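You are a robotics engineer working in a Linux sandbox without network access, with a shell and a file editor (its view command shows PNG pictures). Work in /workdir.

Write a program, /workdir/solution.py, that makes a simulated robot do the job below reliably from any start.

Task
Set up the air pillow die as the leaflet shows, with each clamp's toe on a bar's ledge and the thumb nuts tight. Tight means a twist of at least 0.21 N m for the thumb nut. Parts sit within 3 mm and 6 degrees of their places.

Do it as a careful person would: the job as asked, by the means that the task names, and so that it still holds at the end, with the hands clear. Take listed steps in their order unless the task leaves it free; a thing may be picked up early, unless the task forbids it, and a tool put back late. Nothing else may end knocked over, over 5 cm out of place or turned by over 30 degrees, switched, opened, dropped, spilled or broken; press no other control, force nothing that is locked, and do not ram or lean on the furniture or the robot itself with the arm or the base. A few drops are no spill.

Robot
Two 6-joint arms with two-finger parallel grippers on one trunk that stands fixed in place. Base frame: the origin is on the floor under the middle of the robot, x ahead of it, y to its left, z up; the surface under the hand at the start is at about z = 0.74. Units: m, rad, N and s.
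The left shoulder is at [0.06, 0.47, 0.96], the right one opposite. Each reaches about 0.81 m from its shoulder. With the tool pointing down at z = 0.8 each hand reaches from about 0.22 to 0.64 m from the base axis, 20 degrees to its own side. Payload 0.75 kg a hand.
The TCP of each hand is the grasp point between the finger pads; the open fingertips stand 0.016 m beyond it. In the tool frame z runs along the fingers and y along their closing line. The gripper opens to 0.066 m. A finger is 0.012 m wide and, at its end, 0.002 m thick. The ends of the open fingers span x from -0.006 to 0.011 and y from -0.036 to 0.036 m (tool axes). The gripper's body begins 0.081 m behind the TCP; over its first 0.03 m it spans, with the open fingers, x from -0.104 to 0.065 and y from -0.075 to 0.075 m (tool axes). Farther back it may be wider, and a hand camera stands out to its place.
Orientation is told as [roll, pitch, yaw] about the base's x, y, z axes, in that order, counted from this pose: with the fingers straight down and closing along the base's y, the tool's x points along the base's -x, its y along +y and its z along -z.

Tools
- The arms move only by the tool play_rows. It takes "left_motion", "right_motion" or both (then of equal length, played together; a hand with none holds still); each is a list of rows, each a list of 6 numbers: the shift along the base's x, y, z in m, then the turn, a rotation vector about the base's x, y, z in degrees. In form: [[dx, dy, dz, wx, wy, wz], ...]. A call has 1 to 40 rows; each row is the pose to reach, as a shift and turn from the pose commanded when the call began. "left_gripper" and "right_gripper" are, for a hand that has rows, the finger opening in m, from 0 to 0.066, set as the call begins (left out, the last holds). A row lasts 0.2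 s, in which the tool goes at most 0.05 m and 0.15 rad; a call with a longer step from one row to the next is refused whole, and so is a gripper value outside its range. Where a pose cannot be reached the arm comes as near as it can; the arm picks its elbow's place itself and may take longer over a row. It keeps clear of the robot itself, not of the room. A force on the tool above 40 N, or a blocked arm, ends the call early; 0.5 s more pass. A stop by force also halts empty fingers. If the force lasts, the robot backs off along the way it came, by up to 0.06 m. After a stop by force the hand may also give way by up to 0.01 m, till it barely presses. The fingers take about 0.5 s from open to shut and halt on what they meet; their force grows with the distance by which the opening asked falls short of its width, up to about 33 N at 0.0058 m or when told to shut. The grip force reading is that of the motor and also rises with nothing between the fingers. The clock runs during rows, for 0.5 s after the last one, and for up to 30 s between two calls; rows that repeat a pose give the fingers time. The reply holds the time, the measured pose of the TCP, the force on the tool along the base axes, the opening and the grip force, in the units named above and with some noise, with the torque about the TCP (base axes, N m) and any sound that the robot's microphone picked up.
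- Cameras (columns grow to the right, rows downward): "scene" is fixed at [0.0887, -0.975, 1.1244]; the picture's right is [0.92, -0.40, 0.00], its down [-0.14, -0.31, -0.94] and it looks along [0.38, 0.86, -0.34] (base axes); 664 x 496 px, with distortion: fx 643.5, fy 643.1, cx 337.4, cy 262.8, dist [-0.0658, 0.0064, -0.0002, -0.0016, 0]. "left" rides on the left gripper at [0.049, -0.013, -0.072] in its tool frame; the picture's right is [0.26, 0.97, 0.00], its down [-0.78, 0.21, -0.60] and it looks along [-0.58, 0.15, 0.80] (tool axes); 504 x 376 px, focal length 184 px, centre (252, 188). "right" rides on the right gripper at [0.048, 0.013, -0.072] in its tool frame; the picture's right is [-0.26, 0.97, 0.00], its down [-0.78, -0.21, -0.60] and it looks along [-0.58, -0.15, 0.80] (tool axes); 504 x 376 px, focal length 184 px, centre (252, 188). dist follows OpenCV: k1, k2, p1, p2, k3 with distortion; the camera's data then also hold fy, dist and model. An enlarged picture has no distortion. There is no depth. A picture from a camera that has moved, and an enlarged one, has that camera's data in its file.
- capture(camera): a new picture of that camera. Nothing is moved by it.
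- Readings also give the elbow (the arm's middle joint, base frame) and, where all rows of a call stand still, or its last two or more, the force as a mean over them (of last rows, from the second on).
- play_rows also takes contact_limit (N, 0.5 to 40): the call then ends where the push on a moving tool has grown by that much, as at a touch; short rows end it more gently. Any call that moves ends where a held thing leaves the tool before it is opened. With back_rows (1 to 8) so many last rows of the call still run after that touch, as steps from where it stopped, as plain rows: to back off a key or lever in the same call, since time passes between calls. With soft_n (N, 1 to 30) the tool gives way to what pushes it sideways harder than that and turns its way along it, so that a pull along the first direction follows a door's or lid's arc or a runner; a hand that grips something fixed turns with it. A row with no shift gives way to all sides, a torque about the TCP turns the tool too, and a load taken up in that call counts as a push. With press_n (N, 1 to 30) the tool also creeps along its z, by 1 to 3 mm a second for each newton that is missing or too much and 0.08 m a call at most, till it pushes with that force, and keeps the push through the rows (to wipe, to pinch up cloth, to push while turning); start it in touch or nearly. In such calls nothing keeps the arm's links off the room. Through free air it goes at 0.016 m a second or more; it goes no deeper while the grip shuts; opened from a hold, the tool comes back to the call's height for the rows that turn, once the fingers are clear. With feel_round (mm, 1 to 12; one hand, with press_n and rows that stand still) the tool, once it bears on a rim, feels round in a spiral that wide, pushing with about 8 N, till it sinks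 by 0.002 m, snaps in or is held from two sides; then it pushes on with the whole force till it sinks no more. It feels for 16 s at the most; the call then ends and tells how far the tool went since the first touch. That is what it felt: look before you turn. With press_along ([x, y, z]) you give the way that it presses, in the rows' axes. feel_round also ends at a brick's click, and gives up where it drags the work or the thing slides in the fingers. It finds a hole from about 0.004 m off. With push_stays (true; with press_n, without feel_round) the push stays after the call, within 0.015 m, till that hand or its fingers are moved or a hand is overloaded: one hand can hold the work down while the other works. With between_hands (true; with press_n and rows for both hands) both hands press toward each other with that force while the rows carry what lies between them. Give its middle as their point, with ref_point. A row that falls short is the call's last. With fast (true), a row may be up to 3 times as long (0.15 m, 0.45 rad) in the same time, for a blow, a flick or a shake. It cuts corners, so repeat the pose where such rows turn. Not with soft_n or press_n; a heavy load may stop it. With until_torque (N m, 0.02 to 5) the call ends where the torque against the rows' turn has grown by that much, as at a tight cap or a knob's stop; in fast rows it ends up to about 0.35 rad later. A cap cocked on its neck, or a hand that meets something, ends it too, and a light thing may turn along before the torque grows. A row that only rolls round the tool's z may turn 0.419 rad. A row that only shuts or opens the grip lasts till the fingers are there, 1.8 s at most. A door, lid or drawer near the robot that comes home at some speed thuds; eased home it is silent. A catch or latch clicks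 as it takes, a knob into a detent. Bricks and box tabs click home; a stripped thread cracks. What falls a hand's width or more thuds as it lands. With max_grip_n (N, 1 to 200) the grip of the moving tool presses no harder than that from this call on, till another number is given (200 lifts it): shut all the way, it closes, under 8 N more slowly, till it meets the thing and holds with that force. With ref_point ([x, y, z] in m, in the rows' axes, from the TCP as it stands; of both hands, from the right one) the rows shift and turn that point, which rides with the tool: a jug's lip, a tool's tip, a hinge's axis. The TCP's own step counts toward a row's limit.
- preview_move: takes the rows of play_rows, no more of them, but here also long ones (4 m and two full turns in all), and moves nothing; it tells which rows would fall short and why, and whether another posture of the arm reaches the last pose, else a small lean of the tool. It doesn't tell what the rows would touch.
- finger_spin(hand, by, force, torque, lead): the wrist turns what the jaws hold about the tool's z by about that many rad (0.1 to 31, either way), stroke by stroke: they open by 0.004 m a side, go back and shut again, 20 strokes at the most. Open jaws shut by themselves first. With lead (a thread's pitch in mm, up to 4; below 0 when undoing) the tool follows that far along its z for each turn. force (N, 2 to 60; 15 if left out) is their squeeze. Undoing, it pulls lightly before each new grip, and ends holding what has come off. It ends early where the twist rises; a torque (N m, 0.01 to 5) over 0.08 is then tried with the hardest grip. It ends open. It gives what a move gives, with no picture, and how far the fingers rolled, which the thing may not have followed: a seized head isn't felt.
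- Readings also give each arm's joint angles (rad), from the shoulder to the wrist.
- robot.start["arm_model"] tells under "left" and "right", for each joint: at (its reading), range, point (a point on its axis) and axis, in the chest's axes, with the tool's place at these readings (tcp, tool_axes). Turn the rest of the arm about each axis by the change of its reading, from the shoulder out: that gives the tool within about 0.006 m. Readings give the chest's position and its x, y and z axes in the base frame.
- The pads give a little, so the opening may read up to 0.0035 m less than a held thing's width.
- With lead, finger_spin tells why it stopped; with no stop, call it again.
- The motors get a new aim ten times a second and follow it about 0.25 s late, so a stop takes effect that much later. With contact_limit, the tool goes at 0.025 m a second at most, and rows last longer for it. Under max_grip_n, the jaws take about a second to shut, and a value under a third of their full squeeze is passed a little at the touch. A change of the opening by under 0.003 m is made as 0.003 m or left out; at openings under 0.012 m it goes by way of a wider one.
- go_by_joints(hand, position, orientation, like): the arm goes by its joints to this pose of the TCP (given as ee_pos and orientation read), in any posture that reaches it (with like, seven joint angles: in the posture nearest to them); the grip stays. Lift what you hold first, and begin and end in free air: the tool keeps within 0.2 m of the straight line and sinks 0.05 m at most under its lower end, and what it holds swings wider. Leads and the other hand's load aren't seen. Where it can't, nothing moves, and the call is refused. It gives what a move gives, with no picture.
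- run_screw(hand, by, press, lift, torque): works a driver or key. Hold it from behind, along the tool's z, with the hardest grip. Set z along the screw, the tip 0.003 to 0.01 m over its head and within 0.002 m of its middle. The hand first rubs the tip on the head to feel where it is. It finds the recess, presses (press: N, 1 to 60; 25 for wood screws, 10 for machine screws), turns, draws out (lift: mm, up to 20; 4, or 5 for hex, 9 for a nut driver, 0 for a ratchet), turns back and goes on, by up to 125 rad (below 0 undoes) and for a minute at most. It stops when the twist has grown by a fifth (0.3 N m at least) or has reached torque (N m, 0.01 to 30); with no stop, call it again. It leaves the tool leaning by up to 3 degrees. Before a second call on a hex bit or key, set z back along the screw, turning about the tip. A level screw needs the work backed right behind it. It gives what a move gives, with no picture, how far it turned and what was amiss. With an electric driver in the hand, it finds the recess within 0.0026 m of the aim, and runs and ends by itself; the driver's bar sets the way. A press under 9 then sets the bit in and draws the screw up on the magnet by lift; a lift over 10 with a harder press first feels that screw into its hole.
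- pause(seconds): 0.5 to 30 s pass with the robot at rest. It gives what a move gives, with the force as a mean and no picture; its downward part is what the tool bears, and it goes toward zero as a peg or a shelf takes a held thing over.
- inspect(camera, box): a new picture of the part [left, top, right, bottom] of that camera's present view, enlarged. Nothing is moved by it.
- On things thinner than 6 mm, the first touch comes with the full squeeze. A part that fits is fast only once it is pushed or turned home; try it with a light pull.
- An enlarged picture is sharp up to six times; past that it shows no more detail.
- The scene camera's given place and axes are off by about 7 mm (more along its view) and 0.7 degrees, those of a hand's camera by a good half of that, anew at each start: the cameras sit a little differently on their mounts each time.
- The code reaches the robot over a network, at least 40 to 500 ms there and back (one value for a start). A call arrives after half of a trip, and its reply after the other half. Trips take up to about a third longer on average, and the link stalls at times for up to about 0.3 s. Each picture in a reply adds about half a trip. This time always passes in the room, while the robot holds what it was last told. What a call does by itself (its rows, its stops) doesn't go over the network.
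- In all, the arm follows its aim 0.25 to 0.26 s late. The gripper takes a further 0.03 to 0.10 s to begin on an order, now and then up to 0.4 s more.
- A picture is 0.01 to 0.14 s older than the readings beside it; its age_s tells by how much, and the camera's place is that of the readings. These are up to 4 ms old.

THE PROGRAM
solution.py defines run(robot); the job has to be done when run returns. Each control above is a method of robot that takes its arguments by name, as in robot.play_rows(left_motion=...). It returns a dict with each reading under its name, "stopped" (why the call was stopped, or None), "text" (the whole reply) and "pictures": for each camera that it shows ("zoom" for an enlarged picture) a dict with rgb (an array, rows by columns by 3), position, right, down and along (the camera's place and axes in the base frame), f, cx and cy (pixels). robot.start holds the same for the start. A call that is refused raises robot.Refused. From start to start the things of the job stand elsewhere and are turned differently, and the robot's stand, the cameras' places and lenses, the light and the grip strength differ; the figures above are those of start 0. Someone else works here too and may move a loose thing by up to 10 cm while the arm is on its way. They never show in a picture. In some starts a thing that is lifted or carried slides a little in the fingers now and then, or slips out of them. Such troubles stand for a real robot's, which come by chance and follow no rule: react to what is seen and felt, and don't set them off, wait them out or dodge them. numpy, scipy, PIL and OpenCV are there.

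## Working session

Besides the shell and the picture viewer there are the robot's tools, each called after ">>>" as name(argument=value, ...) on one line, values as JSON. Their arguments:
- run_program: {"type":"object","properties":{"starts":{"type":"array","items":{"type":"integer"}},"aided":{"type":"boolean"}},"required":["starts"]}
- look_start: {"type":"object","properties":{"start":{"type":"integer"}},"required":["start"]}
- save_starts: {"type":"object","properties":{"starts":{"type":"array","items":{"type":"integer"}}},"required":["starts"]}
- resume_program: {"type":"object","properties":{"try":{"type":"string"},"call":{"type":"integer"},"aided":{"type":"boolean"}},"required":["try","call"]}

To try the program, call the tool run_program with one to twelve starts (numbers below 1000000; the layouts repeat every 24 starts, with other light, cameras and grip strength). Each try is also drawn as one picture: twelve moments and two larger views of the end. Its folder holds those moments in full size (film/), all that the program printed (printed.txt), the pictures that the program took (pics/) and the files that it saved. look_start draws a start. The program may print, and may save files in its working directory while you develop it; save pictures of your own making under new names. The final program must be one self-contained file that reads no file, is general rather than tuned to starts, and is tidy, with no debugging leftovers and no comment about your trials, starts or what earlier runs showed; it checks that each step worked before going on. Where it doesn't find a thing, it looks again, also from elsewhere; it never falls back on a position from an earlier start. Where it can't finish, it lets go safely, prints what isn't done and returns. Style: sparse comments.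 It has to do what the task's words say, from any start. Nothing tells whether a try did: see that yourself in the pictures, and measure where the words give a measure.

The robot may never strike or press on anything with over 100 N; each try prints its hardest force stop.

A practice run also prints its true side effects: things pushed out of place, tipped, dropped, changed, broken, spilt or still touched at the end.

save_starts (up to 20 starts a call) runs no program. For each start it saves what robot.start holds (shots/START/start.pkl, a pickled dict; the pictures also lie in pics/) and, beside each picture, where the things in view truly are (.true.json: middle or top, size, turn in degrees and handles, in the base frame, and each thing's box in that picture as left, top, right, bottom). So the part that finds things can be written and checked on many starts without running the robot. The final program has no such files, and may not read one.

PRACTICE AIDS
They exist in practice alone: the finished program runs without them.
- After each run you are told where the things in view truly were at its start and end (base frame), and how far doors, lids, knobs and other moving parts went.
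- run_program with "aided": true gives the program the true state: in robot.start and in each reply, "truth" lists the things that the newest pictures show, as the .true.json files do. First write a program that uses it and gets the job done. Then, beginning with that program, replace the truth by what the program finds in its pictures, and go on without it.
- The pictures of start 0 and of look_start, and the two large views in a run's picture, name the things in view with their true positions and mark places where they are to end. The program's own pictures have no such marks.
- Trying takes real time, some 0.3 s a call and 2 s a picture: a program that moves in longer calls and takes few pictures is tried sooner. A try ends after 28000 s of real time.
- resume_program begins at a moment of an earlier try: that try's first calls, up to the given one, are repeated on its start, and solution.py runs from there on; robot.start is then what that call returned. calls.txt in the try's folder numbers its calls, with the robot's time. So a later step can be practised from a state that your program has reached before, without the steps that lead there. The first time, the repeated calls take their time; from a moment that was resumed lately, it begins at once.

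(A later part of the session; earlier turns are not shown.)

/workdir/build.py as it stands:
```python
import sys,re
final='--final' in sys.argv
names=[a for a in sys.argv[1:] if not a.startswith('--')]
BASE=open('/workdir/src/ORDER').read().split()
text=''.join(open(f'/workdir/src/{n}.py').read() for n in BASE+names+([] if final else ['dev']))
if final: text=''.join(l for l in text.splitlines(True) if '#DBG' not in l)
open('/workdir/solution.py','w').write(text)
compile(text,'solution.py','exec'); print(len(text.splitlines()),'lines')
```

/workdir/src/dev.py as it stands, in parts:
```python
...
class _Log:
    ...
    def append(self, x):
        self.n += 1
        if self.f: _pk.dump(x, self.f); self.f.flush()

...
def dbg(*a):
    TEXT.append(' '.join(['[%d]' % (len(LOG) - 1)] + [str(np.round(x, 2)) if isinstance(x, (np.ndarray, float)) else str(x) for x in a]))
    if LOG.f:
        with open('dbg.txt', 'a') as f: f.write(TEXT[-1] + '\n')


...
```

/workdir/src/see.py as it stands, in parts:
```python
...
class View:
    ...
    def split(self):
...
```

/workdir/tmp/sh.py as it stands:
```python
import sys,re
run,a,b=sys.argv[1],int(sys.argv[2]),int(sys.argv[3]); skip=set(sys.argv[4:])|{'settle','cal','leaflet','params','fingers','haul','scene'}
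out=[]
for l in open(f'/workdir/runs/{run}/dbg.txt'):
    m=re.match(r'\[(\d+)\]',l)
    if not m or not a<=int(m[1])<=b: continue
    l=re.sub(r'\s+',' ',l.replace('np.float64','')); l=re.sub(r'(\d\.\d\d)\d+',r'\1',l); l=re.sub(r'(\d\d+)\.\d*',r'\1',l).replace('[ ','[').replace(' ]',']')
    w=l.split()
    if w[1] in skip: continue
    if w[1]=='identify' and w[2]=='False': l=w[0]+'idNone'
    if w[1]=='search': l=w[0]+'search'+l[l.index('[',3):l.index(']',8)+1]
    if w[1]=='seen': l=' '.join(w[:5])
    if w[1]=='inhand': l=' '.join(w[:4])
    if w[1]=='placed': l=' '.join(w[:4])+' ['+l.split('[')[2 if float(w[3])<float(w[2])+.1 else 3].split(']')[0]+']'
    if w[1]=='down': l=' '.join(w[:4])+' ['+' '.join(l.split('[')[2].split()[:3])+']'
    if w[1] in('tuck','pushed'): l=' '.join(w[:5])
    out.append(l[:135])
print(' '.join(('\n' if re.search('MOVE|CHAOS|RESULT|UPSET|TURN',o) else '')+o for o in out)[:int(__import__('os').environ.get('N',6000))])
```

>>> resume_program(try="033_start157", call=416)

```text
start 157: the program ran to its end; ended at 1198 s after 251 calls; force stops 0; side effects: none; picture: runs/037_start157/film.png
truly, at the start (base frame, m): corner electrode middle [0.644, 0.427, 0.756], turned 53.0 degrees; corner electrode middle [0.689, 0.213, 0.756], turned 116.0 degrees; corner electrode middle [0.461, 0.45, 0.756], turned -146.0 degrees; corner electrode middle [0.662, 0.349, 0.756], turned -139.0 degrees; long bar electrode middle [0.381, 0.338, 0.756], turned 111.0 degrees; toe clamp middle [0.344, -0.178, 0.745], turned 21.0 degrees; short bar electrode middle [0.576, 0.35, 0.756], turned -143.0 degrees; toe clamp middle [0.5, -0.381, 0.745], turned -23.0 degrees; long bar electrode middle [0.484, 0.269, 0.756],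 turned -89.0 degrees; toe clamp middle [0.398, -0.364, 0.745], turned 85.0 degrees; short bar electrode middle [0.363, 0.182, 0.756], turned -105.0 degrees; toe clamp middle [0.674, -0.226, 0.745], turned 134.0 degrees; valve ring electrode middle [0.489, -0.223, 0.753], turned -180.0 degrees; spot electrode middle [0.352, -0.119, 0.753], turned 104.0 degrees; spot electrode middle [0.713, -0.34, 0.753], turned 5.0 degrees; thumb nut middle [0.665, -0.314, 0.747], turned -63.0 degrees
truly, at the end (base frame, m): corner electrode middle [0.57, 0.083, 0.766], turned 4.0 degrees; corner electrode middle [0.469, -0.081, 0.766], turned -180.0 degrees; corner electrode middle [0.57, -0.081, 0.766], turned -90.0 degrees; corner electrode middle [0.469, 0.081, 0.766], turned 90.0 degrees; long bar electrode middle [0.381, 0.338, 0.756], turned 111.0 degrees; toe clamp middle [0.344, -0.178, 0.745], turned 21.0 degrees; short bar electrode middle [0.576, 0.35, 0.756], turned -143.0 degrees; toe clamp middle [0.5, -0.381, 0.745], turned -23.0 degrees; long bar electrode middle [0.583, 0.001, 0.766], turned -90.0 degrees; toe clamp middle [0.398, -0.364, 0.745], turned 85.0 degrees; short bar electrode middle [0.363, 0.182, 0.756], turned -105.0 degrees; toe clamp middle [0.674, -0.226, 0.745], turned 134.0 degrees; valve ring electrode middle [0.52, 0.04, 0.769], turned 136.0 degrees; spot electrode middle [0.52, -0.012, 0.769], turned 146.0 degrees; spot electrode middle [0.52, -0.05, 0.769], turned 22.0 degrees; thumb nut middle [0.665, -0.314, 0.747], turned -63.0 degrees
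calls 252 real 432 cpu 38 MB 225
```

```bash
cd /workdir/tmp && N=6000 python sh.py 037_start157 24 900 lower search identify
```

```text
[24] placed 0.29 0.76 [2.08 8.78 -9.83 -36 217 -55] 
[24] MOVE long None None [60 0. -6.] 738  [36] sized long False [58 -0.98 7.41] [0.94 0. 0.34] 1 0.84 [(156, 0, [0.9, 0.0, 0.3]), (31, 0, [-1.0, 0.0, 0.3]), (31, 1, [-1.0, -0.0, 
[36] MOVE long ('right', False, (20), 42, 0.03, -178) [58 -0.98 7.41] [60 0. -6.] 762  [40] seen 0.83 335 0.94 [44] seen 0.77 341 0.94 [53] closed 33 32  
[74] UPSET stopped in row 1 (right hand): the held thing left the tool; the commanded pose is now the measured one  [100] sized long True [65 -5.84 15] [0.01 0. 1.] 3 0.84 [(147, 1, [0.0, 0.0, 1.0]), (131, 0, [0.0, 0.0, 1.0]), (70, 0, [-0.0, -0.0, 1.0 [105] placed 0.82 0.83 [-0.11 -0.5 -0.23 3.86 -2.47 -0.] [110] placed 0.87 0.87 [-0.2 0.71 -0.3 0.1 2.47 -0.] [116] placed 0.8 0.77 [-0.2 -2.82 0.46 1.77 -0.1 -83] [122] placed 0.9 0.9 [0.02 0.14 0.71 -1.38 -0.73 -2.88] [127] placed 0.2 0.75 [2.8 -8.09 5.01 -8.49 -15 336] 
[127] MOVE corner ('right', True, (2.1), 25, 0.01, 0) [48 -82 10] [51 -81 -6.] 929  [131] seen 0.82 253 0.89 [134] seen 0.78 229 0.93 [136] closed 12 12  [137] inhand 0.81 0.79 [137] along -2.59 0.0  [138] along -0.24 0.0  [143] placed 0.82 0.8 [-0.17 -0.27 0.3 2.03 -1.95 2.29] 
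[143] MOVE long ('left', True, (17), 44, 0.01, 0) [65 -7.01 15] [60 0. -6.] 955  [147] seen 0.68 277 0.76 [149] seen 0.7 236 0.73 [152] closed 11 12  [192] inhand 0.68 0.69 [192] PUT True 8.4 [0.69 0. 1.31 0. -209 0.]  [195] inhand 0.68 0.67 [222] across 1 [0.84 0.87] 5.0 6.06 [0.48 -1.12 1.5]  [226] inhand 0.83 0.84 [226] dip 1 [2.24 61 17 0.98 -56 16] [-0.17 0.18 0.15 -1.16 -2.03 -4.13]  [233] down 0 6.0 [0.28 -1.56 -0.2] [241] tuck [-0.58 0.61 0.19 [246] placed 0.9 0.92 [-0.02 1.07 -0.3 4.65 -4.25 7.59] [251] placed 0.89 0.9 [0.11 1.84 0.64 -2.33 -1.26 63]
```

```bash
cd /workdir && python build.py job && rm -rf old/src_run038 && cp -r src old/src_run038 && rm -rf runs/00* runs/01* runs/02* 2>/dev/null; du -sh runs
```

```text
2388 lines
5.2G	runs
```

>>> run_program(starts=[159,160,161,162,163,164,165,166,167,168,169,170])

```text
start 159: the program ran to its end; ended at 2277 s after 1360 calls; force stops 0; side effects: none; picture: runs/038_start159/film.png
truly, at the start (base frame, m): corner electrode middle [0.699, 0.293, 0.756], turned 90.0 degrees; corner electrode middle [0.399, 0.206, 0.756], turned 173.0 degrees; corner electrode middle [0.623, 0.127, 0.756], turned -162.0 degrees; corner electrode middle [0.482, 0.462, 0.756], turned -160.0 degrees; long bar electrode middle [0.376, 0.313, 0.756], turned 89.0 degrees; toe clamp middle [0.634, -0.085, 0.745], turned -79.0 degrees; short bar electrode middle [0.295, 0.064, 0.756], turned 131.0 degrees; toe clamp middle [0.28, -0.269, 0.745], turned -179.0 degrees; long bar electrode middle [0.541, 0.302, 0.756], turned 127.0 degrees; toe clamp middle [0.281, -0.022, 0.745], turned -26.0 degrees; short bar electrode middle [0.621, 0.402, 0.756], turned -135.0 degrees; toe clamp middle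 [0.563, -0.311, 0.745], turned 33.0 degrees; valve ring electrode middle [0.395, -0.405, 0.753], turned -53.0 degrees; spot electrode middle [0.324, -0.187, 0.753], turned -71.0 degrees; spot electrode middle [0.617, -0.204, 0.753], turned -47.0 degrees; thumb nut middle [0.631, -0.26, 0.747], turned -5.0 degrees
truly, at the end (base frame, m): corner electrode middle [0.418, -0.081, 0.766], turned 178.0 degrees; corner electrode middle [0.521, -0.081, 0.766], turned -90.0 degrees; corner electrode middle [0.418, 0.081, 0.766], turned 91.0 degrees; corner electrode middle [0.522, 0.081, 0.766], turned 0.0 degrees; long bar electrode middle [0.534, 0.001, 0.766], turned -90.0 degrees; toe clamp middle [0.47, -0.122, 0.761], turned 180.0 degrees; short bar electrode middle [0.47, 0.094, 0.766], turned 0.0 degrees; toe clamp middle [0.562, 0.0, 0.761], turned -90.0 degrees; long bar electrode middle [0.407, 0.0, 0.766], turned 90.0 degrees; toe clamp middle [0.469, 0.122, 0.761], turned 0.0 degrees; short bar electrode middle [0.471, -0.092, 0.766], turned 180.0 degrees; toe clamp middle [0.379, 0.0, 0.761], turned 90.0 degrees; valve ring electrode middle [0.47, 0.039, 0.769], turned -94.0 degrees; spot electrode middle [0.47, -0.012, 0.769], turned -136.0 degrees; spot electrode middle [0.47, -0.05, 0.769], turned -24.0 degrees; thumb nut middle [0.47, -0.132, 0.773], turned -9.0 degrees
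The die is set up and its nuts are tight.
calls 1361 real 2164 cpu 134 MB 162

start 160: the program ran to its end; ended at 2000 s after 1316 calls; force stops 0; side effects: none; picture: runs/038_start160/film.png
truly, at the start (base frame, m): corner electrode middle [0.717, 0.335, 0.756], turned -47.0 degrees; corner electrode middle [0.297, 0.327, 0.756], turned -2.0 degrees; corner electrode middle [0.779, 0.414, 0.756], turned 84.0 degrees; corner electrode middle [0.654, 0.097, 0.756], turned 105.0 degrees; long bar electrode middle [0.368, 0.288, 0.756], turned 64.0 degrees; toe clamp middle [0.63, -0.042, 0.745], turned 137.0 degrees; short bar electrode middle [0.497, 0.476, 0.756], turned 22.0 degrees; toe clamp middle [0.346, -0.161, 0.745], turned -179.0 degrees; long bar electrode middle [0.513, 0.367, 0.756], turned -58.0 degrees; toe clamp middle [0.356, -0.271, 0.745], turned -178.0 degrees; short bar electrode middle [0.488, 0.266, 0.756], turned 60.0 degrees; toe clamp middle [0.432, -0.182, 0.745], turned -163.0 degrees; valve ring electrode middle [0.694, -0.247, 0.753], turned 6.0 degrees; spot electrode middle [0.303, 0.002, 0.753], turned -72.0 degrees; spot electrode middle [0.301, -0.147, 0.753], turned 29.0 degrees; thumb nut middle [0.508, -0.481, 0.747], turned 169.0 degrees
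truly, at the end (base frame, m): corner electrode middle [0.522, -0.03, 0.766], turned -88.0 degrees; corner electrode middle [0.521, 0.132, 0.766], turned 0.0 degrees; corner electrode middle [0.418, 0.131, 0.766], turned 90.0 degrees; corner electrode middle [0.418, -0.031, 0.766], turned 180.0 degrees; long bar electrode middle [0.534, 0.051, 0.766], turned -90.0 degrees; toe clamp middle [0.47, -0.072, 0.761], turned -180.0 degrees; short bar electrode middle [0.47, 0.143, 0.766], turned 0.0 degrees; toe clamp middle [0.47, 0.172, 0.761], turned 0.0 degrees; long bar electrode middle [0.408, 0.049, 0.766], turned 90.0 degrees; toe clamp middle [0.562, 0.05, 0.761], turned -91.0 degrees; short bar electrode middle [0.471, -0.043, 0.766], turned -180.0 degrees; toe clamp middle [0.378, 0.05, 0.761], turned 90.0 degrees; valve ring electrode middle [0.47, 0.09, 0.769], turned 54.0 degrees; spot electrode middle [0.47, 0.038, 0.769], turned -55.0 degrees; spot electrode middle [0.47, 0.0, 0.769], turned 84.0 degrees; thumb nut middle [0.572, 0.05, 0.773], turned -166.0 degrees
The die is set up and its nuts are tight.
calls 1317 real 2055 cpu 168 MB 161

start 161: the program ran to its end; ended at 3084 s after 2186 calls; force stops 2, the hardest at 40 N; side effects: none; picture: runs/038_start161/film.png
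truly, at the start (base frame, m): corner electrode middle [0.594, 0.331, 0.756], turned -65.0 degrees; corner electrode middle [0.553, 0.414, 0.756], turned 111.0 degrees; corner electrode middle [0.685, 0.259, 0.756], turned 166.0 degrees; corner electrode middle [0.737, 0.341, 0.756], turned 94.0 degrees; long bar electrode middle [0.44, 0.262, 0.756], turned -45.0 degrees; toe clamp middle [0.395, -0.055, 0.745], turned -18.0 degrees; short bar electrode middle [0.42, 0.138, 0.756], turned 31.0 degrees; toe clamp middle [0.547, -0.438, 0.745], turned -40.0 degrees; long bar electrode middle [0.575, 0.209, 0.756], turned -10.0 degrees; toe clamp middle [0.469, -0.339, 0.745], turned -101.0 degrees; short bar electrode middle [0.501, 0.144, 0.756], turned -59.0 degrees; toe clamp middle [0.615, -0.509, 0.745], turned 86.0 degrees; valve ring electrode middle [0.4, -0.436, 0.753], turned 115.0 degrees; spot electrode middle [0.567, -0.254, 0.753], turned -66.0 degrees; spot electrode middle [0.402, -0.225, 0.753], turned 137.0 degrees; thumb nut middle [0.741, -0.461, 0.747], turned 145.0 degrees
truly, at the end (base frame, m): corner electrode middle [0.621, -0.131, 0.766], turned -90.0 degrees; corner electrode middle [0.621, 0.031, 0.766], turned 0.0 degrees; corner electrode middle [0.518, 0.031, 0.766], turned 92.0 degrees; corner electrode middle [0.519, -0.131, 0.766], turned 179.0 degrees; long bar electrode middle [0.633, -0.051, 0.766], turned -90.0 degrees; toe clamp middle [0.57, 0.072, 0.761], turned 0.0 degrees; short bar electrode middle [0.569, 0.043, 0.766], turned 0.0 degrees; toe clamp middle [0.662, -0.05, 0.761], turned -90.0 degrees; long bar electrode middle [0.507, -0.05, 0.766], turned 90.0 degrees; toe clamp middle [0.57, -0.171, 0.761], turned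 180.0 degrees; short bar electrode middle [0.57, -0.143, 0.766], turned -180.0 degrees; toe clamp middle [0.478, -0.05, 0.761], turned 91.0 degrees; valve ring electrode middle [0.57, -0.01, 0.769], turned 92.0 degrees; spot electrode middle [0.57, -0.062, 0.769], turned -79.0 degrees; spot electrode middle [0.57, -0.1, 0.769], turned 82.0 degrees; thumb nut middle [0.57, -0.182, 0.773], turned 115.0 degrees
The die is set up and its nuts are tight.
calls 2187 real 2821 cpu 150 MB 165

start 162: the program ran to its end; ended at 2256 s after 1286 calls; force stops 0; side effects: none; picture: runs/038_start162/film.png
truly, at the start (base frame, m): corner electrode middle [0.548, 0.244, 0.756], turned -38.0 degrees; corner electrode middle [0.23, 0.007, 0.756], turned -42.0 degrees; corner electrode middle [0.268, 0.086, 0.756], turned 32.0 degrees; corner electrode middle [0.349, 0.335, 0.756], turned -61.0 degrees; long bar electrode middle [0.428, 0.166, 0.756], turned -57.0 degrees; toe clamp middle [0.626, -0.264, 0.745], turned 55.0 degrees; short bar electrode middle [0.515, 0.115, 0.756], turned -80.0 degrees; toe clamp middle [0.317, -0.301, 0.745], turned 84.0 degrees; long bar electrode middle [0.302, 0.237, 0.756], turned -57.0 degrees; toe clamp middle [0.555, -0.339, 0.745], turned 141.0 degrees; short bar electrode middle [0.222, 0.244, 0.756], turned -62.0 degrees; toe clamp middle [0.39, -0.38, 0.745], turned -83.0 degrees; valve ring electrode middle [0.482, -0.353, 0.753], turned 32.0 degrees; spot electrode middle [0.417, -0.502, 0.753], turned -40.0 degrees; spot electrode middle [0.385, -0.296, 0.753], turned -36.0 degrees; thumb nut middle [0.392, -0.448, 0.747], turned 41.0 degrees
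truly, at the end (base frame, m): corner electrode middle [0.471, -0.019, 0.766], turned 0.0 degrees; corner electrode middle [0.368, -0.181, 0.766], turned 178.0 degrees; corner electrode middle [0.471, -0.181, 0.766], turned -90.0 degrees; corner electrode middle [0.368, -0.019, 0.766], turned 91.0 degrees; long bar electrode middle [0.356, -0.1, 0.766], turned 90.0 degrees; toe clamp middle [0.42, -0.221, 0.761], turned -180.0 degrees; short bar electrode middle [0.42, -0.007, 0.766], turned 0.0 degrees; toe clamp middle [0.512, -0.1, 0.761], turned -91.0 degrees; long bar electrode middle [0.484, -0.1, 0.766], turned -90.0 degrees; toe clamp middle [0.42, 0.022, 0.761], turned 0.0 degrees; short bar electrode middle [0.42, -0.193, 0.766], turned 180.0 degrees; toe clamp middle [0.328, -0.101, 0.761], turned 90.0 degrees; valve ring electrode middle [0.421, -0.06, 0.769], turned 56.0 degrees; spot electrode middle [0.42, -0.112, 0.769], turned 14.0 degrees; spot electrode middle [0.42, -0.15, 0.769], turned -24.0 degrees; thumb nut middle [0.42, 0.032, 0.773], turned -74.0 degrees
The die is set up and its nuts are tight.
calls 1287 real 2186 cpu 148 MB 160

start 163: the program ran to its end; ended at 2266 s after 1302 calls; force stops 0; side effects: none; picture: runs/038_start163/film.png
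truly, at the start (base frame, m): corner electrode middle [0.353, 0.255, 0.756], turned -137.0 degrees; corner electrode middle [0.511, 0.383, 0.756], turned -35.0 degrees; corner electrode middle [0.457, 0.293, 0.756], turned 175.0 degrees; corner electrode middle [0.63, 0.432, 0.756], turned 107.0 degrees; long bar electrode middle [0.263, 0.178, 0.756], turned -90.0 degrees; toe clamp middle [0.644, -0.287, 0.745], turned -131.0 degrees; short bar electrode middle [0.567, 0.29, 0.756], turned -171.0 degrees; toe clamp middle [0.618, -0.114, 0.745], turned 175.0 degrees; long bar electrode middle [0.249, 0.038, 0.756], turned -77.0 degrees; toe clamp middle [0.474, -0.213, 0.745], turned -67.0 degrees; short bar electrode middle [0.325, 0.436, 0.756], turned 59.0 degrees; toe clamp middle [0.518, -0.289, 0.745], turned 35.0 degrees; valve ring electrode middle [0.392, -0.164, 0.753], turned 178.0 degrees; spot electrode middle [0.438, -0.354, 0.753], turned 93.0 degrees; spot electrode middle [0.24, -0.06, 0.753], turned 10.0 degrees; thumb nut middle [0.581, -0.381, 0.747], turned 162.0 degrees
truly, at the end (base frame, m): corner electrode middle [0.471, -0.031, 0.766], turned -90.0 degrees; corner electrode middle [0.472, 0.131, 0.766], turned -1.0 degrees; corner electrode middle [0.369, 0.131, 0.766], turned 90.0 degrees; corner electrode middle [0.369, -0.031, 0.766], turned -180.0 degrees; long bar electrode middle [0.484, 0.05, 0.766], turned -90.0 degrees; toe clamp middle [0.42, -0.072, 0.761], turned 179.0 degrees; short bar electrode middle [0.42, -0.043, 0.766], turned -180.0 degrees; toe clamp middle [0.328, 0.05, 0.761], turned 90.0 degrees; long bar electrode middle [0.357, 0.05, 0.766], turned 90.0 degrees; toe clamp middle [0.512, 0.05, 0.761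], turned -90.0 degrees; short bar electrode middle [0.42, 0.142, 0.766], turned 0.0 degrees; toe clamp middle [0.421, 0.171, 0.761], turned 0.0 degrees; valve ring electrode middle [0.42, 0.09, 0.769], turned 136.0 degrees; spot electrode middle [0.42, 0.0, 0.769], turned -171.0 degrees; spot electrode middle [0.42, 0.038, 0.769], turned 90.0 degrees; thumb nut middle [0.42, -0.082, 0.773], turned -128.0 degrees
The die is set up and its nuts are tight.
calls 1303 real 2285 cpu 186 MB 165

start 164: the program ran to its end; ended at 2941 s after 1752 calls; force stops 1, the hardest at 49 N; side effects: none; picture: runs/038_start164/film.png
truly, at the start (base frame, m): corner electrode middle [0.594, 0.243, 0.756], turned -81.0 degrees; corner electrode middle [0.443, 0.173, 0.756], turned -162.0 degrees; corner electrode middle [0.416, 0.422, 0.756], turned -109.0 degrees; corner electrode middle [0.619, 0.443, 0.756], turned -171.0 degrees; long bar electrode middle [0.445, 0.294, 0.756], turned -114.0 degrees; toe clamp middle [0.658, -0.276, 0.745], turned -44.0 degrees; short bar electrode middle [0.681, 0.164, 0.756], turned 67.0 degrees; toe clamp middle [0.561, -0.264, 0.745], turned -166.0 degrees; long bar electrode middle [0.377, 0.269, 0.756], turned 92.0 degrees; toe clamp middle [0.646, -0.204, 0.745], turned -153.0 degrees; short bar electrode middle [0.553, 0.312, 0.756], turned 57.0 degrees; toe clamp middle [0.551, -0.471, 0.745], turned -82.0 degrees; valve ring electrode middle [0.501, -0.216, 0.753], turned 153.0 degrees; spot electrode middle [0.34, -0.209, 0.753], turned 93.0 degrees; spot electrode middle [0.353, -0.076, 0.753], turned -169.0 degrees; thumb nut middle [0.6, -0.351, 0.747], turned 54.0 degrees
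truly, at the end (base frame, m): corner electrode middle [0.468, -0.081, 0.766], turned 179.0 degrees; corner electrode middle [0.572, -0.081, 0.766], turned -89.0 degrees; corner electrode middle [0.571, 0.081, 0.766], turned 0.0 degrees; corner electrode middle [0.468, 0.081, 0.766], turned 90.0 degrees; long bar electrode middle [0.582, 0.0, 0.766], turned -90.0 degrees; toe clamp middle [0.611, -0.001, 0.761], turned -87.0 degrees; short bar electrode middle [0.52, -0.094, 0.766], turned 180.0 degrees; toe clamp middle [0.428, 0.0, 0.761], turned 89.0 degrees; long bar electrode middle [0.456, 0.001, 0.766], turned 90.0 degrees; toe clamp middle [0.521, -0.122, 0.761], turned 180.0 degrees; short bar electrode middle [0.519, 0.092, 0.766], turned 0.0 degrees; toe clamp middle [0.52, 0.122, 0.761], turned 0.0 degrees; valve ring electrode middle [0.52, 0.04, 0.769], turned -137.0 degrees; spot electrode middle [0.52, -0.05, 0.769], turned 150.0 degrees; spot electrode middle [0.52, -0.012, 0.769], turned -139.0 degrees; thumb nut middle [0.52, 0.132, 0.773], turned 153.0 degrees
The die is set up and its nuts are tight.
calls 1753 real 2636 cpu 139 MB 164

start 165: the program ran to its end; ended at 2164 s after 1337 calls; force stops 0; side effects: none; picture: runs/038_start165/film.png
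truly, at the start (base frame, m): corner electrode middle [0.634, 0.378, 0.756], turned 48.0 degrees; corner electrode middle [0.302, 0.23, 0.756], turned -90.0 degrees; corner electrode middle [0.552, 0.365, 0.756], turned -148.0 degrees; corner electrode middle [0.625, 0.184, 0.756], turned 78.0 degrees; long bar electrode middle [0.379, 0.18, 0.756], turned 2.0 degrees; toe clamp middle [0.296, -0.069, 0.745], turned 76.0 degrees; short bar electrode middle [0.703, 0.383, 0.756], turned -71.0 degrees; toe clamp middle [0.36, -0.498, 0.745], turned -2.0 degrees; long bar electrode middle [0.405, 0.293, 0.756], turned -91.0 degrees; toe clamp middle [0.43, -0.241, 0.745], turned -60.0 degrees; short bar electrode middle [0.535, 0.246, 0.756], turned -134.0 degrees; toe clamp middle [0.355, -0.426, 0.745], turned 45.0 degrees; valve ring electrode middle [0.375, -0.314, 0.753], turned 95.0 degrees; spot electrode middle [0.635, -0.367, 0.753], turned -29.0 degrees; spot electrode middle [0.307, -0.165, 0.753], turned 120.0 degrees; thumb nut middle [0.544, -0.351, 0.747], turned -69.0 degrees
truly, at the end (base frame, m): corner electrode middle [0.521, 0.031, 0.766], turned 0.0 degrees; corner electrode middle [0.522, -0.131, 0.766], turned -90.0 degrees; corner electrode middle [0.418, 0.03, 0.766], turned 92.0 degrees; corner electrode middle [0.419, -0.131, 0.766], turned 180.0 degrees; long bar electrode middle [0.533, -0.05, 0.766], turned -90.0 degrees; toe clamp middle [0.47, 0.071, 0.761], turned 0.0 degrees; short bar electrode middle [0.47, -0.142, 0.766], turned -180.0 degrees; toe clamp middle [0.561, -0.05, 0.761], turned -91.0 degrees; long bar electrode middle [0.407, -0.051, 0.766], turned 90.0 degrees; toe clamp middle [0.47, -0.172, 0.761], turned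 -180.0 degrees; short bar electrode middle [0.47, 0.042, 0.766], turned 0.0 degrees; toe clamp middle [0.379, -0.05, 0.761], turned 90.0 degrees; valve ring electrode middle [0.47, -0.01, 0.769], turned -169.0 degrees; spot electrode middle [0.47, -0.1, 0.769], turned -1.0 degrees; spot electrode middle [0.47, -0.062, 0.769], turned 162.0 degrees; thumb nut middle [0.572, -0.05, 0.773], turned -70.0 degrees
The die is set up and its nuts are tight.
calls 1338 real 2164 cpu 154 MB 165

start 166: the program ran to its end; ended at 2547 s after 1651 calls; force stops 0; side effects: none; picture: runs/038_start166/film.png
truly, at the start (base frame, m): corner electrode middle [0.606, 0.363, 0.756], turned -77.0 degrees; corner electrode middle [0.647, 0.204, 0.756], turned 14.0 degrees; corner electrode middle [0.504, 0.143, 0.756], turned -41.0 degrees; corner electrode middle [0.504, 0.325, 0.756], turned -41.0 degrees; long bar electrode middle [0.684, 0.357, 0.756], turned 88.0 degrees; toe clamp middle [0.345, -0.089, 0.745], turned -35.0 degrees; short bar electrode middle [0.5, 0.219, 0.756], turned -32.0 degrees; toe clamp middle [0.386, -0.428, 0.745], turned -43.0 degrees; long bar electrode middle [0.395, 0.278, 0.756], turned -12.0 degrees; toe clamp middle [0.34, -0.319, 0.745], turned -22.0 degrees; short bar electrode middle [0.502, 0.428, 0.756], turned -174.0 degrees; toe clamp middle [0.405, -0.277, 0.745], turned 173.0 degrees; valve ring electrode middle [0.47, -0.309, 0.753], turned -38.0 degrees; spot electrode middle [0.634, -0.436, 0.753], turned 145.0 degrees; spot electrode middle [0.459, -0.227, 0.753], turned 126.0 degrees; thumb nut middle [0.619, -0.247, 0.747], turned 21.0 degrees
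truly, at the end (base frame, m): corner electrode middle [0.468, 0.03, 0.766], turned 92.0 degrees; corner electrode middle [0.468, -0.131, 0.766], turned 179.0 degrees; corner electrode middle [0.572, 0.031, 0.766], turned 0.0 degrees; corner electrode middle [0.571, -0.132, 0.766], turned -90.0 degrees; long bar electrode middle [0.584, -0.05, 0.766], turned -90.0 degrees; toe clamp middle [0.52, 0.072, 0.761], turned -1.0 degrees; short bar electrode middle [0.519, 0.043, 0.766], turned 0.0 degrees; toe clamp middle [0.52, -0.172, 0.761], turned -180.0 degrees; long bar electrode middle [0.456, -0.051, 0.766], turned 90.0 degrees; toe clamp middle [0.428, -0.05, 0.761], turned 90.0 degrees; short bar electrode middle [0.52, -0.143, 0.766], turned 180.0 degrees; toe clamp middle [0.611, -0.05, 0.761], turned -90.0 degrees; valve ring electrode middle [0.52, -0.01, 0.769], turned -75.0 degrees; spot electrode middle [0.52, -0.1, 0.769], turned -179.0 degrees; spot electrode middle [0.52, -0.062, 0.769], turned 96.0 degrees; thumb nut middle [0.418, -0.05, 0.773], turned 26.0 degrees
The die is set up and its nuts are tight.
calls 1652 real 2454 cpu 171 MB 165

start 167: the program ran to its end; ended at 1708 s after 1092 calls; force stops 0; side effects: none; picture: runs/038_start167/film.png
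truly, at the start (base frame, m): corner electrode middle [0.435, 0.236, 0.756], turned 85.0 degrees; corner electrode middle [0.613, -0.024, 0.756], turned 119.0 degrees; corner electrode middle [0.606, 0.324, 0.756], turned 48.0 degrees; corner electrode middle [0.605, 0.17, 0.756], turned -6.0 degrees; long bar electrode middle [0.235, 0.192, 0.756], turned 91.0 degrees; toe clamp middle [0.603, -0.143, 0.745], turned 172.0 degrees; short bar electrode middle [0.382, 0.126, 0.756], turned 54.0 degrees; toe clamp middle [0.365, -0.57, 0.745], turned -130.0 degrees; long bar electrode middle [0.489, 0.375, 0.756], turned -66.0 degrees; toe clamp middle [0.611, -0.23, 0.745], turned -177.0 degrees; short bar electrode middle [0.514, 0.147, 0.756], turned 14.0 degrees; toe clamp middle [0.25, -0.42, 0.745], turned 37.0 degrees; valve ring electrode middle [0.495, -0.495, 0.753], turned 78.0 degrees; spot electrode middle [0.685, -0.327, 0.753], turned -30.0 degrees; spot electrode middle [0.468, -0.322, 0.753], turned 7.0 degrees; thumb nut middle [0.318, -0.491, 0.747], turned -143.0 degrees
truly, at the end (base frame, m): corner electrode middle [0.471, -0.18, 0.766], turned -90.0 degrees; corner electrode middle [0.368, -0.181, 0.766], turned 179.0 degrees; corner electrode middle [0.471, -0.018, 0.766], turned 0.0 degrees; corner electrode middle [0.368, -0.019, 0.766], turned 91.0 degrees; long bar electrode middle [0.357, -0.1, 0.766], turned 91.0 degrees; toe clamp middle [0.42, -0.221, 0.761], turned -180.0 degrees; short bar electrode middle [0.42, -0.192, 0.766], turned 180.0 degrees; toe clamp middle [0.512, -0.1, 0.761], turned -89.0 degrees; long bar electrode middle [0.484, -0.099, 0.766], turned -90.0 degrees; toe clamp middle [0.327, -0.1, 0.761], turned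 91.0 degrees; short bar electrode middle [0.419, -0.007, 0.766], turned 0.0 degrees; toe clamp middle [0.42, 0.022, 0.761], turned 0.0 degrees; valve ring electrode middle [0.42, -0.06, 0.769], turned 145.0 degrees; spot electrode middle [0.42, -0.15, 0.769], turned -48.0 degrees; spot electrode middle [0.42, -0.112, 0.769], turned 30.0 degrees; thumb nut middle [0.318, -0.1, 0.773], turned -59.0 degrees
The die is set up and its nuts are tight.
calls 1093 real 1766 cpu 153 MB 161

start 168: the program ran to its end; ended at 3110 s after 1609 calls; force stops 1, the hardest at 40 N; side effects: none; picture: runs/038_start168/film.png
truly, at the start (base frame, m): corner electrode middle [0.307, 0.144, 0.756], turned 130.0 degrees; corner electrode middle [0.301, 0.034, 0.756], turned 100.0 degrees; corner electrode middle [0.631, -0.023, 0.756], turned -91.0 degrees; corner electrode middle [0.383, 0.334, 0.756], turned -70.0 degrees; long bar electrode middle [0.391, 0.216, 0.756], turned -111.0 degrees; toe clamp middle [0.626, -0.28, 0.745], turned 104.0 degrees; short bar electrode middle [0.554, 0.336, 0.756], turned -72.0 degrees; toe clamp middle [0.577, -0.438, 0.745], turned -138.0 degrees; long bar electrode middle [0.588, 0.22, 0.756], turned -108.0 degrees; toe clamp middle [0.409, -0.449, 0.745], turned 99.0 degrees; short bar electrode middle [0.295, -0.046, 0.756], turned -53.0 degrees; toe clamp middle [0.379, -0.258, 0.745], turned -139.0 degrees; valve ring electrode middle [0.486, -0.404, 0.753], turned 170.0 degrees; spot electrode middle [0.312, -0.228, 0.753], turned 162.0 degrees; spot electrode middle [0.555, -0.531, 0.753], turned -26.0 degrees; thumb nut middle [0.314, -0.305, 0.747], turned 72.0 degrees
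truly, at the end (base frame, m): corner electrode middle [0.418, 0.03, 0.766], turned 92.0 degrees; corner electrode middle [0.521, -0.132, 0.766], turned -90.0 degrees; corner electrode middle [0.418, -0.131, 0.766], turned 179.0 degrees; corner electrode middle [0.521, 0.031, 0.766], turned 0.0 degrees; long bar electrode middle [0.533, -0.051, 0.766], turned -90.0 degrees; toe clamp middle [0.47, -0.172, 0.761], turned 180.0 degrees; short bar electrode middle [0.47, -0.143, 0.766], turned -180.0 degrees; toe clamp middle [0.562, -0.051, 0.761], turned -90.0 degrees; long bar electrode middle [0.407, -0.05, 0.766], turned 90.0 degrees; toe clamp middle [0.378, -0.05, 0.761], turned 90.0 degrees; short bar electrode middle [0.471, 0.043, 0.766], turned 0.0 degrees; toe clamp middle [0.471, 0.071, 0.761], turned 0.0 degrees; valve ring electrode middle [0.47, -0.011, 0.769], turned 163.0 degrees; spot electrode middle [0.47, -0.1, 0.769], turned 102.0 degrees; spot electrode middle [0.47, -0.062, 0.769], turned 23.0 degrees; thumb nut middle [0.368, -0.05, 0.773], turned 124.0 degrees
The die is set up and its nuts are tight.
calls 1610 real 2822 cpu 237 MB 167

start 169: the program ran to its end; ended at 1917 s after 1189 calls; force stops 0; side effects: none; picture: runs/038_start169/film.png
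truly, at the start (base frame, m): corner electrode middle [0.672, 0.356, 0.756], turned -139.0 degrees; corner electrode middle [0.534, 0.408, 0.756], turned 151.0 degrees; corner electrode middle [0.515, 0.523, 0.756], turned 56.0 degrees; corner electrode middle [0.612, 0.243, 0.756], turned -129.0 degrees; long bar electrode middle [0.365, 0.527, 0.756], turned 76.0 degrees; toe clamp middle [0.466, -0.201, 0.745], turned -77.0 degrees; short bar electrode middle [0.314, 0.308, 0.756], turned -118.0 degrees; toe clamp middle [0.464, -0.108, 0.745], turned 10.0 degrees; long bar electrode middle [0.247, 0.141, 0.756], turned 50.0 degrees; toe clamp middle [0.34, -0.306, 0.745], turned 74.0 degrees; short bar electrode middle [0.343, 0.407, 0.756], turned 130.0 degrees; toe clamp middle [0.259, 0.041, 0.745], turned -114.0 degrees; valve ring electrode middle [0.365, -0.132, 0.753], turned 55.0 degrees; spot electrode middle [0.246, -0.06, 0.753], turned 157.0 degrees; spot electrode middle [0.506, -0.281, 0.753], turned 47.0 degrees; thumb nut middle [0.628, -0.354, 0.747], turned -10.0 degrees
truly, at the end (base frame, m): corner electrode middle [0.368, 0.019, 0.766], turned 178.0 degrees; corner electrode middle [0.471, 0.018, 0.766], turned -91.0 degrees; corner electrode middle [0.472, 0.18, 0.766], turned -2.0 degrees; corner electrode middle [0.37, 0.181, 0.766], turned 90.0 degrees; long bar electrode middle [0.482, 0.099, 0.766], turned -90.0 degrees; toe clamp middle [0.328, 0.1, 0.761], turned 90.0 degrees; short bar electrode middle [0.421, 0.193, 0.766], turned 0.0 degrees; toe clamp middle [0.42, -0.022, 0.761], turned 180.0 degrees; long bar electrode middle [0.357, 0.1, 0.766], turned 90.0 degrees; toe clamp middle [0.421, 0.221, 0.761], turned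 0.0 degrees; short bar electrode middle [0.42, 0.006, 0.766], turned 180.0 degrees; toe clamp middle [0.512, 0.1, 0.761], turned -90.0 degrees; valve ring electrode middle [0.42, 0.14, 0.769], turned 32.0 degrees; spot electrode middle [0.42, 0.088, 0.769], turned -121.0 degrees; spot electrode middle [0.42, 0.05, 0.769], turned 41.0 degrees; thumb nut middle [0.42, -0.032, 0.773], turned -60.0 degrees
The die is set up and its nuts are tight.
calls 1190 real 2027 cpu 192 MB 164

start 170: the program ran to its end; ended at 2940 s after 1558 calls; force stops 0; side effects: none; picture: runs/038_start170/film.png
truly, at the start (base frame, m): corner electrode middle [0.351, 0.131, 0.756], turned 166.0 degrees; corner electrode middle [0.671, 0.248, 0.756], turned -144.0 degrees; corner electrode middle [0.606, 0.327, 0.756], turned 35.0 degrees; corner electrode middle [0.684, 0.369, 0.756], turned -63.0 degrees; long bar electrode middle [0.452, 0.412, 0.756], turned -91.0 degrees; toe clamp middle [0.337, -0.046, 0.745], turned 79.0 degrees; short bar electrode middle [0.545, 0.283, 0.756], turned 85.0 degrees; toe clamp middle [0.689, -0.298, 0.745], turned 90.0 degrees; long bar electrode middle [0.395, 0.213, 0.756], turned -163.0 degrees; toe clamp middle [0.415, -0.341, 0.745], turned -79.0 degrees; short bar electrode middle [0.345, 0.026, 0.756], turned -115.0 degrees; toe clamp middle [0.552, -0.454, 0.745], turned 78.0 degrees; valve ring electrode middle [0.383, -0.21, 0.753], turned -32.0 degrees; spot electrode middle [0.371, -0.129, 0.753], turned -179.0 degrees; spot electrode middle [0.576, -0.222, 0.753], turned -125.0 degrees; thumb nut middle [0.676, -0.393, 0.747], turned -101.0 degrees
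truly, at the end (base frame, m): corner electrode middle [0.572, -0.081, 0.766], turned -89.0 degrees; corner electrode middle [0.468, 0.081, 0.766], turned 91.0 degrees; corner electrode middle [0.571, 0.081, 0.766], turned 0.0 degrees; corner electrode middle [0.469, -0.081, 0.766], turned 180.0 degrees; long bar electrode middle [0.582, 0.0, 0.766], turned -90.0 degrees; toe clamp middle [0.611, -0.001, 0.761], turned -89.0 degrees; short bar electrode middle [0.52, -0.093, 0.766], turned 180.0 degrees; toe clamp middle [0.52, -0.122, 0.761], turned 180.0 degrees; long bar electrode middle [0.457, 0.001, 0.766], turned 90.0 degrees; toe clamp middle [0.52, 0.122, 0.761], turned 0.0 degrees; short bar electrode middle [0.519, 0.093, 0.766], turned 0.0 degrees; toe clamp middle [0.428, 0.0, 0.761], turned 90.0 degrees; valve ring electrode middle [0.52, 0.04, 0.769], turned -106.0 degrees; spot electrode middle [0.52, -0.05, 0.769], turned 134.0 degrees; spot electrode middle [0.52, -0.012, 0.769], turned -125.0 degrees; thumb nut middle [0.52, 0.132, 0.773], turned -6.0 degrees
The die is set up and its nuts are tight.
calls 1559 real 2628 cpu 145 MB 165
```

```bash
cd /workdir && cat > tmp/sum.py <<'E'
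import sys,re,glob
for d in sorted(glob.glob(f'/workdir/runs/{sys.argv[1]}_*')):
    T=[re.sub(r'\s+',' ',l.replace('np.float64','')) for l in open(d+'/dbg.txt')]
    ups=[l.split()[0]+' '+('left' if 'left the tool' in l else 'gone' if 'has gone' in l else 'force' if 'force' in l else l[6:60]) for l in T if ' UPSET' in l]
    turns=[];cur=None
    for l in T:
        w=l.split()
        if len(w)<2: continue
        if w[1]=='TURN': cur=dict(c=w[0],tilt=round(float(w[4])),tw=[],h=None,z=0); turns.append(cur)
        if cur is None: continue
        if w[1]=='step':
            if float(w[3])<0.7: cur['tw'].append(float(w[4])); cur['z']+=float(w[2])*(float(w[3])==0)
        if w[1]=='height': cur['h']=float(re.findall(r'\[(.*?)\]',l)[1].split()[2])
    print(d[-3:],'moves',sum(' MOVE' in l for l in T),'upsets',ups)
    print('    ',[f"t{t['tilt']} max{max(t['tw']):.2f} n{sum(x>.21 for x in t['tw'])} skid{t['z']:.1f} h{t['h']:.1f}" for t in turns if t['tw']])
E
python tmp/sum.py 038
```

```text
159 moves 25 upsets []
     ['t40 max0.34 n4 skid2.3 h0.1', 't0 max0.35 n3 skid1.5 h-0.1', 't0 max0.27 n1 skid6.0 h-0.2', 't0 max0.36 n3 skid0.9 h-0.0']
160 moves 28 upsets []
     ['t31 max0.34 n5 skid0.2 h-0.0', 't0 max0.43 n3 skid0.0 h0.1', 't0 max0.44 n3 skid1.7 h0.1', 't0 max0.42 n3 skid2.0 h0.1']
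161 moves 30 upsets ['[1404] left', '[1414] left', '[1456] left', '[1469] left', '[1487] left', '[1544] force', '[1565] force']
     ['t49 max0.14 n0 skid0.1 h0.1', 't49 max0.24 n1 skid1.3 h-0.1', 't48 max0.12 n0 skid0.2 h-0.0', 't48 max0.22 n1 skid0.3 h-0.1', 't25 max0.25 n6 skid4.7 h0.3', 't10 max0.28 n6 skid2.6 h0.1', 't0 max0.29 n5 skid2.4 h0.2']
162 moves 24 upsets []
     ['t10 max0.35 n2 skid2.1 h-0.3', 't0 max0.39 n2 skid4.6 h-0.3', 't0 max0.41 n2 skid2.7 h-0.3', 't0 max0.40 n3 skid2.2 h0.0']
163 moves 26 upsets ['[169] left', '[469] left']
     ['t18 max0.25 n5 skid3.3 h-1.3', 't0 max0.28 n4 skid4.3 h-0.1', 't0 max0.26 n5 skid4.2 h0.3', 't0 max0.29 n4 skid3.1 h-0.0']
164 moves 25 upsets ['[226] left', '[542] force', '[896] left']
     ['t46 max0.36 n5 skid4.3 h0.2', 't0 max0.32 n3 skid2.2 h-0.3', 't10 max0.30 n3 skid2.3 h-0.2', 't0 max0.31 n3 skid2.7 h-0.0']
165 moves 26 upsets ['[534] left']
     ['t31 max0.29 n7 skid0.7 h0.3', 't0 max0.29 n5 skid1.2 h0.1', 't0 max0.27 n5 skid2.0 h0.0', 't0 max0.32 n6 skid0.9 h-0.1']
166 moves 33 upsets ['[716] left']
     ['t40 max0.32 n3 skid5.9 h0.4', 't10 max0.34 n3 skid0.6 h-0.2', 't0 max0.29 n4 skid1.9 h-0.1', 't0 max0.33 n3 skid1.0 h-0.4']
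167 moves 24 upsets []
     ['t0 max0.41 n2 skid0.9 h0.0', 't0 max0.36 n2 skid1.6 h-0.2', 't0 max0.49 n2 skid1.8 h-0.2', 't0 max0.34 n3 skid0.9 h0.1']
168 moves 39 upsets ['[504] force']
     ['t31 max0.35 n4 skid1.7 h0.0', 't0 max0.39 n3 skid1.7 h-0.3', 't0 max0.43 n2 skid3.4 h-0.3', 't0 max0.41 n3 skid2.0 h-0.3']
169 moves 25 upsets []
     ['t10 max0.34 n3 skid0.6 h0.1', 't0 max0.48 n3 skid1.4 h0.1', 't0 max0.36 n3 skid1.7 h0.1', 't0 max0.39 n2 skid1.7 h-0.1']
170 moves 25 upsets []
     ['t46 max0.43 n3 skid4.1 h-0.0', 't0 max0.31 n4 skid1.9 h-0.3', 't10 max0.42 n2 skid0.0 h0.0', 't0 max0.33 n2 skid1.5 h-0.1']
```

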